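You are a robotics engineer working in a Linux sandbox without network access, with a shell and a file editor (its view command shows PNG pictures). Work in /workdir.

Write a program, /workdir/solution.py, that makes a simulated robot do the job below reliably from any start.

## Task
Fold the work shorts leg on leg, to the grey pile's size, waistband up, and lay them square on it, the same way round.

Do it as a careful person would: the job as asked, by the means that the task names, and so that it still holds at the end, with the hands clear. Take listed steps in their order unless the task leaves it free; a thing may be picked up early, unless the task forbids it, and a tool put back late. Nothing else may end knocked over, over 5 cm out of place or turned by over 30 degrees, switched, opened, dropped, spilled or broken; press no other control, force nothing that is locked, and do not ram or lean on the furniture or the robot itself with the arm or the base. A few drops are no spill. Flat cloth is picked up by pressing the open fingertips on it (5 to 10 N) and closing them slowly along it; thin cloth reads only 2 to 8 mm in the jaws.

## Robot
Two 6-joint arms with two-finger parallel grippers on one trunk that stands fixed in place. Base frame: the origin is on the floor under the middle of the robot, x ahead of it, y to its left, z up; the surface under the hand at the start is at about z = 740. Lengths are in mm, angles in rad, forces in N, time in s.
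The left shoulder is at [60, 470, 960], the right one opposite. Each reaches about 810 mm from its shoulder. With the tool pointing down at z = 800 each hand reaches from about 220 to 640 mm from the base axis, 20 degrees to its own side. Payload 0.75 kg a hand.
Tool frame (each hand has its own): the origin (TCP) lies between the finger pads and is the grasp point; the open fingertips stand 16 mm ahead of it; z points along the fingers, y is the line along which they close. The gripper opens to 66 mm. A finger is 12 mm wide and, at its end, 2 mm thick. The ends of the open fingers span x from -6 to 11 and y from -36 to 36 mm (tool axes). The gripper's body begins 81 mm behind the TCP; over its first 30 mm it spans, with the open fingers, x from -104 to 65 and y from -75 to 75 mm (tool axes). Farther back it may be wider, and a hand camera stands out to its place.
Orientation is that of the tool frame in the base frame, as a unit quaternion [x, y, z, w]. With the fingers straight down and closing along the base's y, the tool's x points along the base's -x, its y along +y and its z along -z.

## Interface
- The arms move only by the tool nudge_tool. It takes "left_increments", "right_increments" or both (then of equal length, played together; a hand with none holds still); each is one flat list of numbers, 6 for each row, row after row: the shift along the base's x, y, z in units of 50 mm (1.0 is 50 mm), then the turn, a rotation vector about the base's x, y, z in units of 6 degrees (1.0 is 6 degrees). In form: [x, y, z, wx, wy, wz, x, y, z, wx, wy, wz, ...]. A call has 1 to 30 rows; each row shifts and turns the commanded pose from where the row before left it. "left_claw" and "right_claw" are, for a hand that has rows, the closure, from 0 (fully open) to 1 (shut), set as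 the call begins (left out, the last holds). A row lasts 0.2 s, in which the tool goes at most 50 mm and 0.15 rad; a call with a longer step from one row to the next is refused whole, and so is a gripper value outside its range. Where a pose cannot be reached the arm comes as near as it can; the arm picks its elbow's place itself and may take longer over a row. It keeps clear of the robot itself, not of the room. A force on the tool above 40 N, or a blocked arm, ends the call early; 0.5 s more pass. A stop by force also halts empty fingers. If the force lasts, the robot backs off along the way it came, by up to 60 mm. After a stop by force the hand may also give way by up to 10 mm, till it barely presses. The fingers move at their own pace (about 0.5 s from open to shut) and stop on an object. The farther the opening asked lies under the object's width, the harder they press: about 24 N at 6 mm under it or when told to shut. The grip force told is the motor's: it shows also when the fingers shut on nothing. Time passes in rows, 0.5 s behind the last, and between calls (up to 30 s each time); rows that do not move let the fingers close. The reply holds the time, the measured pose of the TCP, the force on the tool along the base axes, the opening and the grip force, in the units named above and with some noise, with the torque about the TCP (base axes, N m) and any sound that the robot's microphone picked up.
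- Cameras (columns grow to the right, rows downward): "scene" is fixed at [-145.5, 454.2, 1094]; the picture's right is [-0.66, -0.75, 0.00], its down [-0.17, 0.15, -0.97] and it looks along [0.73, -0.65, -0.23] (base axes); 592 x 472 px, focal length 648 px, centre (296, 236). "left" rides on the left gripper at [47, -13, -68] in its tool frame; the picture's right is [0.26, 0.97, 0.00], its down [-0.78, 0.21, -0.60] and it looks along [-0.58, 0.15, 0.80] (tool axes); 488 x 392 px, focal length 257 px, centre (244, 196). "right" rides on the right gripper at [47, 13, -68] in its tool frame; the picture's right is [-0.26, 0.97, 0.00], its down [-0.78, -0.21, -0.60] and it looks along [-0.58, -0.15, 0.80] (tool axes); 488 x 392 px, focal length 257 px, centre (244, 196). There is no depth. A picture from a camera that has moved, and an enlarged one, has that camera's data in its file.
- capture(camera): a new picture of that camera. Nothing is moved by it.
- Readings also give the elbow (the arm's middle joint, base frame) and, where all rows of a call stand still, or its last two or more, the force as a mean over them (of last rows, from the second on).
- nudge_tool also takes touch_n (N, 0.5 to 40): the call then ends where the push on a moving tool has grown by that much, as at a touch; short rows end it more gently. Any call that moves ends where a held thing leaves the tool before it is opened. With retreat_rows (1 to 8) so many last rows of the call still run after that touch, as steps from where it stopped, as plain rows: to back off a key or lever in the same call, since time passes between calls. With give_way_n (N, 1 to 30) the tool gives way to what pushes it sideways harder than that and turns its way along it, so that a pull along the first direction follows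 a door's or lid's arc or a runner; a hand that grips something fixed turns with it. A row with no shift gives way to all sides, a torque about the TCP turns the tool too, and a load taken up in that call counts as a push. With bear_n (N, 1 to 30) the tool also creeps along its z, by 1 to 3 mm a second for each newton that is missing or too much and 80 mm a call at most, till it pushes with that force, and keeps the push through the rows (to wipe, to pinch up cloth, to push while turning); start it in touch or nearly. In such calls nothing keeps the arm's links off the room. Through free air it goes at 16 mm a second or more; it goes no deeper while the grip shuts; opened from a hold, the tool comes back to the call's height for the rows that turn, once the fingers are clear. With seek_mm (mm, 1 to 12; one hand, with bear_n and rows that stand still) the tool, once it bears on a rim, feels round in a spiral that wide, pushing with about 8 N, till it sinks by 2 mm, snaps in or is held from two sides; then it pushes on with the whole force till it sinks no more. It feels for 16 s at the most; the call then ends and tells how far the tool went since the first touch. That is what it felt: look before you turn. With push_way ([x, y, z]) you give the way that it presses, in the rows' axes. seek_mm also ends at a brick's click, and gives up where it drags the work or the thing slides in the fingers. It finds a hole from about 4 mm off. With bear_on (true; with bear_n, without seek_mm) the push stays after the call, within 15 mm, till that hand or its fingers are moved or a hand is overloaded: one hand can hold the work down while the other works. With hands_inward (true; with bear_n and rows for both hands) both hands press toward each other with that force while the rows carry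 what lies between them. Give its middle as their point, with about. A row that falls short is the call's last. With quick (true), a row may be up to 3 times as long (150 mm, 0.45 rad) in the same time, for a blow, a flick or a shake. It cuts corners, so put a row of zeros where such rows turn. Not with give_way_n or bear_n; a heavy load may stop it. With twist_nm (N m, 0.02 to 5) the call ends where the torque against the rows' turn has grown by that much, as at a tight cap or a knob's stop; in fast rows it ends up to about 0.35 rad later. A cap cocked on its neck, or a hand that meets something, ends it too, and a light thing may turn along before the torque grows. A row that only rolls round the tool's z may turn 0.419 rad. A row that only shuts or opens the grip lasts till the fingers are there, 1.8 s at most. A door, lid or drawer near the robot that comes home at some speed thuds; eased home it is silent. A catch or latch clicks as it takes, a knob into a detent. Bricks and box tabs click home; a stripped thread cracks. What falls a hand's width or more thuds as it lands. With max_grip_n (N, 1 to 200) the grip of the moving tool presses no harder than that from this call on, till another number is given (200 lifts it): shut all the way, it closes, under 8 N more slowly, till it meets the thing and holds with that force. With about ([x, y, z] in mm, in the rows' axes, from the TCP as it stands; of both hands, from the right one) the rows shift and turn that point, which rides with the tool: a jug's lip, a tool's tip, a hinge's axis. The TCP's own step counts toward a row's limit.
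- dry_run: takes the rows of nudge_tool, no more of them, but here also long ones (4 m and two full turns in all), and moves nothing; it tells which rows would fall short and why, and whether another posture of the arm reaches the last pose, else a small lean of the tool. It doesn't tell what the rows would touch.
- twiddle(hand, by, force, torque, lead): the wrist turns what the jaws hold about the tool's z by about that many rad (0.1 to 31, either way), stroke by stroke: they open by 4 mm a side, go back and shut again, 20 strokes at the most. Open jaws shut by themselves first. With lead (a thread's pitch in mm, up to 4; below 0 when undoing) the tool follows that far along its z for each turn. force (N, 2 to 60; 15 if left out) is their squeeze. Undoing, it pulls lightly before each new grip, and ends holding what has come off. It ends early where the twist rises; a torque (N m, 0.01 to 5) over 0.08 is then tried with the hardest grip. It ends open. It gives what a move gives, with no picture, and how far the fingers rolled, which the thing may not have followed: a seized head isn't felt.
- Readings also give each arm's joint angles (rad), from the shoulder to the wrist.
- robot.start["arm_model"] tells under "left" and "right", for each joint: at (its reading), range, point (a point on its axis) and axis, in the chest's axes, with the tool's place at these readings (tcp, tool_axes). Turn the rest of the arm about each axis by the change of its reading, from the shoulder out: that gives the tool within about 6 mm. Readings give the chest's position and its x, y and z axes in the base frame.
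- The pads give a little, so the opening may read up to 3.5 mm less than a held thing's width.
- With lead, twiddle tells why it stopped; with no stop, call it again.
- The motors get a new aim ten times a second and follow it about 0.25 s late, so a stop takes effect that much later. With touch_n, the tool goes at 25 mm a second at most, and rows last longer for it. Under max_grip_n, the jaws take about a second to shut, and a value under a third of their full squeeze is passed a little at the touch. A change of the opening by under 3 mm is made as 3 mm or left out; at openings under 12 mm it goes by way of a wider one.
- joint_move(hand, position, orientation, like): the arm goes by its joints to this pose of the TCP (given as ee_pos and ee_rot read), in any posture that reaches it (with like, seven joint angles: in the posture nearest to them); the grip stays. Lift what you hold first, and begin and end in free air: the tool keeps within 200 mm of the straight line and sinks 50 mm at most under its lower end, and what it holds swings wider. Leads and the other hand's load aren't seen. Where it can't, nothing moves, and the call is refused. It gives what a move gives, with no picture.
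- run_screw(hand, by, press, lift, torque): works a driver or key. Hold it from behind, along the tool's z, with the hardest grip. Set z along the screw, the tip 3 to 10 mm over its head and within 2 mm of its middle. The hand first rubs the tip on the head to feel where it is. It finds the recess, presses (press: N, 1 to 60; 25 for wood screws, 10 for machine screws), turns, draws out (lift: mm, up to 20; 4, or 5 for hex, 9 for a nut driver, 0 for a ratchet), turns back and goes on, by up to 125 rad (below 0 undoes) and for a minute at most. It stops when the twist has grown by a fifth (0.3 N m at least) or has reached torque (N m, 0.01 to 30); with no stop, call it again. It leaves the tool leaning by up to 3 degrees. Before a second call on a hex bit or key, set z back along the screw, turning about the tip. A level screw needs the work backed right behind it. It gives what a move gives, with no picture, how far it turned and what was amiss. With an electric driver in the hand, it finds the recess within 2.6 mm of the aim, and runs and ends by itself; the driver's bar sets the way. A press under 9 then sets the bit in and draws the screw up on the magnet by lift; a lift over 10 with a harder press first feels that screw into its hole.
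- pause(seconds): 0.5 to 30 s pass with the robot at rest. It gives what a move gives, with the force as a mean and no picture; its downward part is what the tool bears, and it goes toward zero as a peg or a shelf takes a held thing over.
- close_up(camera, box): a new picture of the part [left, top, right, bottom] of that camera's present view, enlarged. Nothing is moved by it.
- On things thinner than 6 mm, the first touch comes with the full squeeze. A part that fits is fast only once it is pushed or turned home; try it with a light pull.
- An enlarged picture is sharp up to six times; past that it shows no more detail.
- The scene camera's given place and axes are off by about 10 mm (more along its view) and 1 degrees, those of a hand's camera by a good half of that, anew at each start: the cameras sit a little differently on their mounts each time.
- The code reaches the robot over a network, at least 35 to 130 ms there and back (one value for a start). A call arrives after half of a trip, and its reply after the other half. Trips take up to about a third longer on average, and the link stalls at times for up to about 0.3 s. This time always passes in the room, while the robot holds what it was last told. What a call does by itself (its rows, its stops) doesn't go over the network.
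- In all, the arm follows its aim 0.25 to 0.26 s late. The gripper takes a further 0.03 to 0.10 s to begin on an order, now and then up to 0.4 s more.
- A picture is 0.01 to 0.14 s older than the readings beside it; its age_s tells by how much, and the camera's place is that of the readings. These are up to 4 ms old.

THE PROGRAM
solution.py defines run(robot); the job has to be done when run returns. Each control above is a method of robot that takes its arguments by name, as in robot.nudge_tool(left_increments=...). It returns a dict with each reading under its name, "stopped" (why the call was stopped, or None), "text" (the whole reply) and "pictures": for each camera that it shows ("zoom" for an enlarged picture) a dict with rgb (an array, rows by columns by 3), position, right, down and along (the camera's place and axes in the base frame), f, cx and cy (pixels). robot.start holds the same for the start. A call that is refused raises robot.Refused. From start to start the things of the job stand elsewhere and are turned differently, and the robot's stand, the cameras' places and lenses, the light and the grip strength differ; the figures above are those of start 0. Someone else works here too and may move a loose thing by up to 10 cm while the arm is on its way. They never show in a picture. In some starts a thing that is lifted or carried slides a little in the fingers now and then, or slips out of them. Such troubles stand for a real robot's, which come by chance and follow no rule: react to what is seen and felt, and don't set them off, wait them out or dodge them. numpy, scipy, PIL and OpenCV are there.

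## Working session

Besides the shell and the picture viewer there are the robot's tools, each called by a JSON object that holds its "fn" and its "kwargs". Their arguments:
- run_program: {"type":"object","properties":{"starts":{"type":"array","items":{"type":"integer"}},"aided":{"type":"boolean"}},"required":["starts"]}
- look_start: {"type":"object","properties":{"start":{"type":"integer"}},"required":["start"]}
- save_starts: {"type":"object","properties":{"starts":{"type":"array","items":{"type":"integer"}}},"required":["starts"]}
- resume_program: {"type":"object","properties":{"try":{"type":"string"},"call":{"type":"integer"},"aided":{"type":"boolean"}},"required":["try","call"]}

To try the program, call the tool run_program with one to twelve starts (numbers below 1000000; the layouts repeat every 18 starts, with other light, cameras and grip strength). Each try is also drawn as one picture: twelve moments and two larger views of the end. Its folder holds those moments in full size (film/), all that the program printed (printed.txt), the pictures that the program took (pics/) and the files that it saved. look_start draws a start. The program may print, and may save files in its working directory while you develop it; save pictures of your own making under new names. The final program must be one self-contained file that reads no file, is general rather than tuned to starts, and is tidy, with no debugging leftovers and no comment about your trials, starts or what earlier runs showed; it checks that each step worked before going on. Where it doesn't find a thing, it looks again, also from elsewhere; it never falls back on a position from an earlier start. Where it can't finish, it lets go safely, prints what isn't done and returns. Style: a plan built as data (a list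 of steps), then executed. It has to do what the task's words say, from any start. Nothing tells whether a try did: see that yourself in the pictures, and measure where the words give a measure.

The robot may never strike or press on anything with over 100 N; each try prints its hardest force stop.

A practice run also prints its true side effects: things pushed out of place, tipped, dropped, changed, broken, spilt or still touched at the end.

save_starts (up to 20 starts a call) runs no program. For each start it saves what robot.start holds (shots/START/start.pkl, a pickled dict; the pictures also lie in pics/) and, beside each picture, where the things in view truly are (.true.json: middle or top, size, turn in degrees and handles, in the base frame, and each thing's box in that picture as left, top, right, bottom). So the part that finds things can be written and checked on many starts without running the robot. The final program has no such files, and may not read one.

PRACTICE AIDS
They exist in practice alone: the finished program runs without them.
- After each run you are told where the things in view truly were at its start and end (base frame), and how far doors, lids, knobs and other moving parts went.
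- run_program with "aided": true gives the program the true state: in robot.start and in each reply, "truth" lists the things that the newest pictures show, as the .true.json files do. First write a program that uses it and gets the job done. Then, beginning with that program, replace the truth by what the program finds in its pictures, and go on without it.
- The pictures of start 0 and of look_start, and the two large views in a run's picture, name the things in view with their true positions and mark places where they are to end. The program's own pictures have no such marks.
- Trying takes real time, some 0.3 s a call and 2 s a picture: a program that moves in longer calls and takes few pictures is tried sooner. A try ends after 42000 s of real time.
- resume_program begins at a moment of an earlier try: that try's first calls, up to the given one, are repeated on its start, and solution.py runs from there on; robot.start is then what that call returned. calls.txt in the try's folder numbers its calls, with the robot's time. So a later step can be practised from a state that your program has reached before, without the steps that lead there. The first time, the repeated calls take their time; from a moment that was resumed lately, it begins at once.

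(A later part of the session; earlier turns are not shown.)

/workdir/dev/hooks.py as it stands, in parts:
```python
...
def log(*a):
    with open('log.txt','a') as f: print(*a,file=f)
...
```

```bash
cd /workdir; cat > tmp/sl.sh <<'EOF'
#!/bin/sh
# sl.sh RUN [pattern]: condensed logs
for d in /workdir/runs/$1_start*; do echo "== $d"; grep -E "${2:-START|FAIL|CRASH|SHORT|LOCATED|NECK|TRUTH|CAL|HOME|BERTH}" $d/log.txt | cut -c1-${W:-190}; done
EOF
chmod +x tmp/sl.sh; grep -v "^#[0-9]* t=[0-9]* j" runs/025_start13/log.txt | cut -c1-200; tmp/sl.sh 025 | tail -22
```

```text
START 13 None
STEP 0 survey after call 0
   CAL (191,0,-0.9) {'left': array([-1.7,  0.3, -0.8,  2.9, -2.5, -1.7, -0.5,  0.1, -0.1, -8.3,  3.5, -1.1, -0.3]), 'right': array([-2.1, -0.2, -0.5,  3.7,  1.9,  1. ,  0.2, -0.4,  0.1, -4. ,  0.7, -5
STEP 1 find_pile after call 22
   fit grey 728 (347,491,0.7) 0.67
   fit grey 1212 (347,490,0.8) 0.92
   LOCATED grey (347,490,0.8) guess (409,487,0.0)
   TRUTH  [[185, -317, 746], [185, 317, 746], [665, 198, 747], [664, -195, 750]] neck [665.0, 0.0, 743.0] top 757.0 open 1.0 piles [(336.0, 491.0, 2.0), (329.0, 496.0, -1.0)]
   BERTH (347,490,0.8) (388,155,2.0)
STEP 2 close_legs after call 26
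#28 t=37 n left_claw=0.0 l [238.1  84.  792.3] F=[ 1. -1.  1.] w=65.9 g=0.0 
#29 t=38 n  l [237.4  85.  755.4] F=[ 0. -1.  2.] w=65.9 g=0.1 
   settled l want [237.7  84.3 756. ] err [-0.4  0.7 -0.6] [-0.1 -0.1  0.1]
#30 t=41 n bear_n=7 l [237.5  84.8 741.6] F=[-1.  3. 12.] w=65.9 g=0.0 
#31 t=43 n bear_n=7 l [239.3  10.1 741.2] F=[-2.  7.  9.] w=65.9 g=0.0 
#32 t=45 n  l [231.1  13.5 801.8] F=[ 0. -0. -3.] w=65.9 g=0.0 
STEP 3 lift_hem after call 33
#35 t=50 n right_claw=0.0 r [233.2 -34.5 794.2] F=[1. 0. 1.] w=65.9 g=0.1 
#36 t=50 n  r [231.5 -37.8 755.8] F=[ 1. -0.  2.] w=65.9 g=0.0 
   settled r want [230.8 -37.9 756. ] err [ 0.7  0.1 -0.2] [ 0.2 -0.   0. ]
#37 t=52 n bear_n=18 r [232.  -37.1 741.3] F=[-0. -2. 11.] w=65.9 g=0.1  SHORT right hand out of reach, approached as far as the arm can: row 4 (row 4: the arm would meet the robot's body; short by 0.
#38 t=58 n right_claw=1,bear_n=18,max_grip_n=60 r [233.8 -35.6 741.2] F=[-1. -3. 11.] w=4.4 g=7.4  SHORT right hand out of reach, approached as far as the arm can: row 1 (row 1: the arm would meet the
#39 t=59 n right_claw=1,max_grip_n=200 r [233.8 -35.6 741.2] F=[-0. -2. 11.] w=4.4 g=7.0 
#40 t=60 n  r [230.6 -43.3 818.7] F=[ 0.  2. -3.] w=4.1 g=7.6 
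   TRUTH the hem [[159, -277, 753], [115, 167, 753], [607, 195, 749], [646, -196, 750]] neck [650.0, 0.0, 743.0] top 840.0 open 0.89 piles [(336.0, 491.0, 2.0), (329.0, 496.0, -1.0)]
#42 t=62 n  r [234.5  24.9 969.8] F=[ 1.  1. -3.] w=4.1 g=7.4 
   settled r want [232.  20. 975.] err [ 2.5  4.9 -5.2] [-0.7  0.3 -0. ]
STEP 4 pinch_waistband after call 42
#45 t=66 n  r [233.9  26.6 999.4] F=[ 1.  0. -3.] w=4.1 g=7.3 
   NECK (543,-22,-1.8)
   TRUTH  [[182, 5, 744], [173, 41, 749], [501, 179, 746], [456, -189, 749]] neck [539.0, -17.0, 741.0] top 1015.0 open 0.42 piles [(336.0, 491.0, 2.0), (329.0, 496.0, -1.0)]
#48 t=69 n left_claw=0.45 l [523.8 -22.7 795.3] F=[ 0. -1.  1.] w=35.9 g=0.1 
#49 t=70 n  l [520.3 -20.  756.4] F=[0. 0. 1.] w=35.9 g=0.2 
   settled l want [520.9 -21.  756. ] err [-0.6  1.1  0.4] [-0.1 -0.1 -0.1]
#50 t=73 n bear_n=12 l [523.7 -23.4 748.2] F=[-4.  5. 13.] w=36.3 g=0.3 
#51 t=80 n left_claw=1,bear_n=12,max_grip_n=60 l [524.7 -25.5 748.1] F=[-3.  3. 13.] w=5.5 g=5.0 
#52 t=81 n left_claw=1,max_grip_n=200 l [524.7 -25.5 748.1] F=[-2.  3. 13.] w=5.5 g=5.8 
#53 t=82 n  l [516.8 -16.3 757.7] F=[ 3. -4. -2.] w=5.2 g=5.3 
   TRUTH the waistband [[181, 4, 750], [174, 42, 754], [504, 164, 746], [451, -183, 750]] neck [533.0, -15.0, 764.0] top 1020.0 open 0.4 piles [(336.0, 491.0, 2.0), (329.0, 496.0, -1.0)]
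STEP 5 lay_leg_on_leg after call 54
#55 t=87 n  l [715.  141.8 996.9] F=[-3.  1. -3.] w=5.2 g=4.6 r [ 482.  -182.7 1059.1] F=[-4. -3. -4.] w=4.1 g=6.9 
#56 t=88 n  l [714.8 153.9 991.8] F=[ 7. -4. -1.] w=5.2 g=4.4 r [ 485.8 -183.6 1035.7] F=[7. 6. 1.] w=4.1 g=7.7 
#57 t=89 n  r [ 484.5 -185.  1047. ] F=[ 6.  5. -0.] w=4.1 g=7.5 
   settled r want [ 484.9 -185.8 1048. ] err [-0.4  0.9 -1. ] [0.1 0.  0.3] l want [714.1 156.5 996. ] err [-0.  -3.3 -5. ] [-0.4  0.4 -0. ]
#58 t=90 n  l [713.8 152.9 991.4] F=[ 7. -6. -1.] w=5.2 g=4.6 r [ 484.4 -185.  1047.4] F=[ 6.  5. -0.] w=4.1 g=7.3 
   TRUTH the shorts [[466, -268, 800], [391, -213, 803], [679, 161, 807], [736, 116, 806]] neck [722.0, 176.0, 989.0] top 1060.0 open 0.14 piles [(336.0, 491.0, 2.0), (329.0, 496.0, -1.0)]
#60 t=96 n  l [523.1 281.5 790.6] F=[ 2. -5. -2.] w=5.2 g=4.6 r [264.4 -46.7 798. ] F=[ 2. -0.  0.] w=4.1 g=6.9 
#61 t=98 n  l [519.5 292.5 768. ] F=[-2. -2.  1.] w=5.2 g=4.3 r [243.8 -22.1 753.9] F=[ 0. -2.  1.] w=4.4 g=7.9 
#62 t=100 n left_claw=0.6 l [523.6 304.4 767.2] F=[0. 0. 1.] w=25.9 g=0.1 r [238.3 -21.  752.6] F=[-1. -3.  1.] w=26.3 g=0.0 
#63 t=101 n  l [501.4 325.  761.4] F=[ 5. -1. -2.] w=25.9 g=0.1 r [228.1  -1.7 754.2] F=[ 0. -2.  0.] w=26.3 g=0.2  SHORT right hand out of reach, approached as far as the arm can: row 2 (row 2: the a
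#64 t=103 n left_claw=0 l [501.8 325.  761.3] F=[ 2. -1.  1.] w=65.9 g=0.0 r [234.9  -3.3 754.2] F=[ 0. -5.  2.] w=65.9 g=0.1 
   fit green 716 (184,-9,44.0) 0.94
   LOCATED green (184,-9,44.0) guess (165,3,42.0)
   TRUTH  [[400, -226, 761], [384, -216, 741], [637, 199, 741], [646, 187, 766]] neck [510.0, 321.0, 760.0] top 773.0 open 0.5 piles [(336.0, 491.0, 2.0), (329.0, 496.0, -1.0)]
STEP 6 make_room after call 67
#69 t=109 n right_claw=0.0 r [519.4  15.1 799. ] F=[-0.  1.  1.] w=65.9 g=0.2 
#70 t=110 n  r [516.4  11.8 757.7] F=[-2. -2.  1.] w=65.9 g=0.0 
   settled r want [516.6  13.3 759. ] err [-0.2 -1.5 -1.3] [-0.2  0.   0.1]
#71 t=113 n bear_n=9 r [519.1  14.2 748.4] F=[-5. -5. 10.] w=65.9 g=0.0 
#72 t=117 n bear_n=9 r [ 599.4 -158.9  748.3] F=[-6. -0.  9.] w=65.9 g=0.0 
#73 t=119 n  r [ 600.7 -182.7  804.9] F=[ 1.  1. -2.] w=65.9 g=0.0 
   fit green 677 (272,-97,30.0) 0.76
   fit green 1309 (271,-100,31.0) 0.87
   LOCATED green (271,-100,31.0) guess (275,-149,35.0)
   TRUTH  [[429, -364, 755], [414, -346, 741], [747, 1, 741], [755, -13, 765]] neck [641.0, 140.0, 760.0] top 771.0 open 0.49 piles [(336.0, 491.0, 2.0), (329.0, 496.0, -1.0)]
#79 t=127 n right_claw=0.0 r [ 600.8 -152.1  796.6] F=[0. 1. 1.] w=65.9 g=0.0 
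#80 t=128 n  r [ 600.  -153.2  758.6] F=[-0.  0.  1.] w=65.9 g=0.1 
   settled r want [ 600.2 -153.4  759. ] err [-0.2  0.2 -0.4] [ 0.   0.2 -0.2]
#81 t=130 n bear_n=9 r [ 602.2 -152.5  748.2] F=[-4. -2. 11.] w=65.9 g=0.0 
#82 t=132 n bear_n=9 r [ 599.1 -156.1  748.3] F=[ 3.  6. 11.] w=65.5 g=0.0 
#83 t=133 n  r [ 602.5 -184.5  805. ] F=[ 1.  0. -2.] w=65.9 g=0.0 
   fit green 694 (275,-98,28.9) 0.77
   fit green 1320 (273,-103,30.1) 0.87
   LOCATED green (273,-103,30.1) guess (275,-149,35.0)
   TRUTH  [[426, -368, 755], [412, -350, 741], [750, -8, 741], [759, -24, 763]] neck [646.0, 130.0, 762.0] top 770.0 open 0.49 piles [(336.0, 491.0, 2.0), (329.0, 496.0, -1.0)]
#89 t=141 n right_claw=0.0 r [ 599.  -162.2  791.7] F=[-4. -4.  0.] w=65.9 g=0.0 
#90 t=142 n  r [ 602.6 -160.3  759.8] F=[-3. -2.  1.] w=65.9 g=0.1 
   settled r want [ 601.1 -160.9  759. ] err [1.5 0.5 0.8] [ 0.1 -0.2 -0.2]
#91 t=144 n bear_n=9 r [ 607.4 -158.3  748.2] F=[-3. -1. 10.] w=65.9 g=0.1 
#92 t=146 n bear_n=9 r [ 602.9 -160.9  748.2] F=[ 3.  5. 11.] w=65.5 g=0.0 
#93 t=148 n  r [ 601.1 -181.8  805.3] F=[ 1.  1. -1.] w=65.9 g=0.1 
   fit green 697 (275,-98,28.6) 0.81
   LOCATED green (275,-98,28.6) guess (275,-149,35.0)
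   TRUTH  [[424, -369, 755], [410, -351, 741], [751, -14, 741], [760, -31, 762]] neck [650.0, 124.0, 762.0] top 769.0 open 0.49 piles [(336.0, 491.0, 2.0), (329.0, 496.0, -1.0)]
FAIL there is no room for the pile beside the shorts
#96 t=151 n left_claw=0 l [328.8 470.3 995.6] F=[-0. -0. -0.] w=65.9 g=0.0 r [ 403.6 -233.7 1036. ] F=[4. 2. 1.] w=65.9 g=0.0 
   TRUTH END [[424, -369, 755], [410, -351, 741], [751, -14, 741], [760, -31, 762]] neck [650.0, 124.0, 762.0] top 769.0 open 0.49 piles [(336.0, 491.0, 2.0), (329.0, 496.0, -1.0)]
HOME (347,490,0.8) (347,490,0.8)
== /workdir/runs/025_start4
START 4 None
   CAL (240,47,-0.4) {'left': array([-0.3,  1. , -1.5,  0.1, -0.5,  4. ,  0. , -0.1,  0.2, -4.9, -3.8,  8.4, -0. ]), 'right': array([ 0. ,  0.1, -0. , -1.1, -0.5,  0.2, -0.2, -0. , -0. ,  4.
   LOCATED grey (507,533,-0.8) guess (454,535,0.0)
   TRUTH  [[235, -267, 746], [235, 367, 746], [715, 248, 747], [714, -145, 750]] neck [715.0, 50.0, 743.0] top 757.0 open 1.0 piles [(501.0, 531.0, 0.0), (495.0, 536.0, -2.0)]
   BERTH (507,533,-0.8) (411,206,-16.0)
   TRUTH the hem [[217, -237, 750], [171, 225, 754], [663, 246, 749], [702, -145, 750]] neck [704.0, 51.0, 743.0] top 827.0 open 0.9 piles [(501.0, 531.0, 0.0), (495.0, 536.0, -2.0)]
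   NECK (568,30,5.2)
   TRUTH  [[163, 38, 730], [146, 37, 739], [517, 225, 746], [523, -157, 749]] neck [565.0, 31.0, 742.0] top 991.0 open 0.54 piles [(501.0, 531.0, 0.0), (495.0, 536.0, -2.0)]
   TRUTH the waistband [[162, 38, 735], [145, 39, 744], [523, 207, 746], [518, -149, 750]] neck [563.0, 31.0, 762.0] top 995.0 open 0.51 piles [(501.0, 531.0, 0.0), (495.0, 536.0, -2.0)]
   TRUTH the shorts [[440, -239, 803], [403, -207, 805], [684, 180, 820], [740, 136, 821]] neck [730.0, 185.0, 1003.0] top 1063.0 open 0.14 piles [(501.0, 531.0, 0.0), (495.0, 536.0, -2.0)]
   LOCATED green (181,6,44.1) guess (165,17,42.0)
   TRUTH  [[395, -208, 768], [387, -202, 741], [638, 214, 741], [645, 204, 769]] neck [510.0, 337.0, 760.0] top 775.0 open 0.5 piles [(501.0, 531.0, 0.0), (495.0, 536.0, -2.0)]
   LOCATED green (245,-63,31.4) guess (248,-111,35.0)
   TRUTH  [[393, -306, 756], [386, -296, 741], [723, 38, 741], [729, 27, 768]] neck [616.0, 180.0, 762.0] top 774.0 open 0.49 piles [(501.0, 531.0, 0.0), (495.0, 536.0, -2.0)]
   LOCATED green (247,-64,29.9) guess (248,-111,35.0)
   TRUTH  [[386, -306, 756], [380, -294, 741], [725, 24, 741], [731, 12, 768]] neck [622.0, 167.0, 762.0] top 774.0 open 0.48 piles [(501.0, 531.0, 0.0), (495.0, 536.0, -2.0)]
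   LOCATED green (248,-64,29.4) guess (248,-111,35.0)
   TRUTH  [[384, -306, 756], [378, -293, 741], [726, 18, 741], [732, 5, 766]] neck [624.0, 161.0, 763.0] top 775.0 open 0.48 piles [(501.0, 531.0, 0.0), (495.0, 536.0, -2.0)]
FAIL there is no room for the pile beside the shorts
   TRUTH END [[384, -306, 756], [378, -293, 741], [726, 18, 741], [732, 5, 766]] neck [624.0, 161.0, 763.0] top 775.0 open 0.48 piles [(501.0, 531.0, 0.0), (495.0, 536.0, -2.0)]
HOME (507,533,-0.8) (507,533,-0.8)
```

View /workdir/runs/025_start13/film.png

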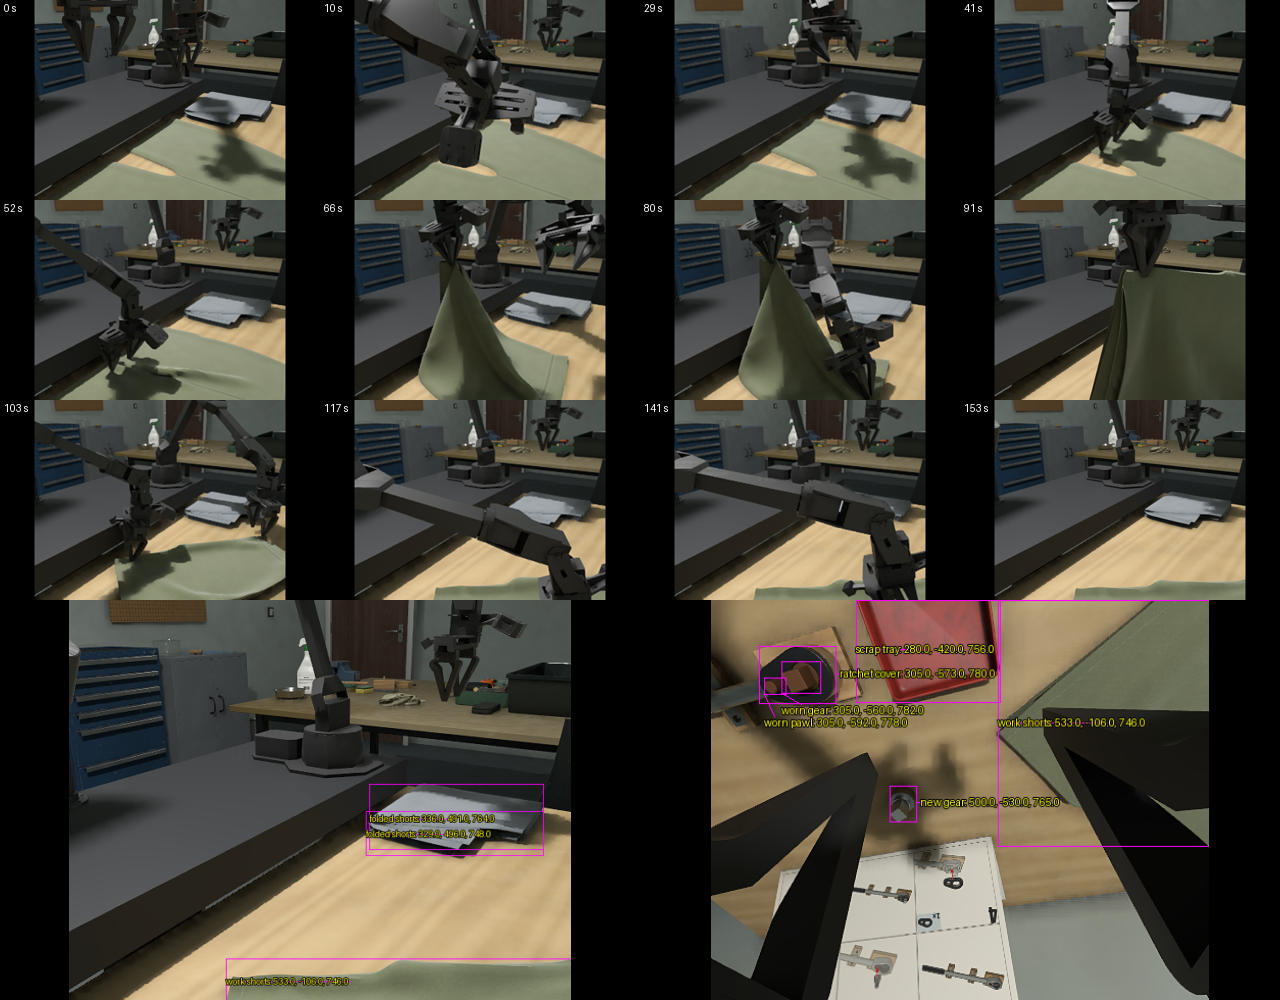

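```bash
cd /workdir && wc -l dev/sol.py dev/hooks.py && cat tmp/mk.sh tmp/sl.sh
```

```text
  905 dev/sol.py
   54 dev/hooks.py
  959 total
#!/bin/sh
cd /workdir; cat dev/sol.py dev/hooks.py $1 > solution.py
#!/bin/sh
# sl.sh RUN [pattern]: condensed logs
for d in /workdir/runs/$1_start*; do echo "== $d"; grep -E "${2:-START|FAIL|CRASH|SHORT|LOCATED|NECK|TRUTH|CAL|HOME|BERTH}" $d/log.txt | cut -c1-${W:-190}; done
```

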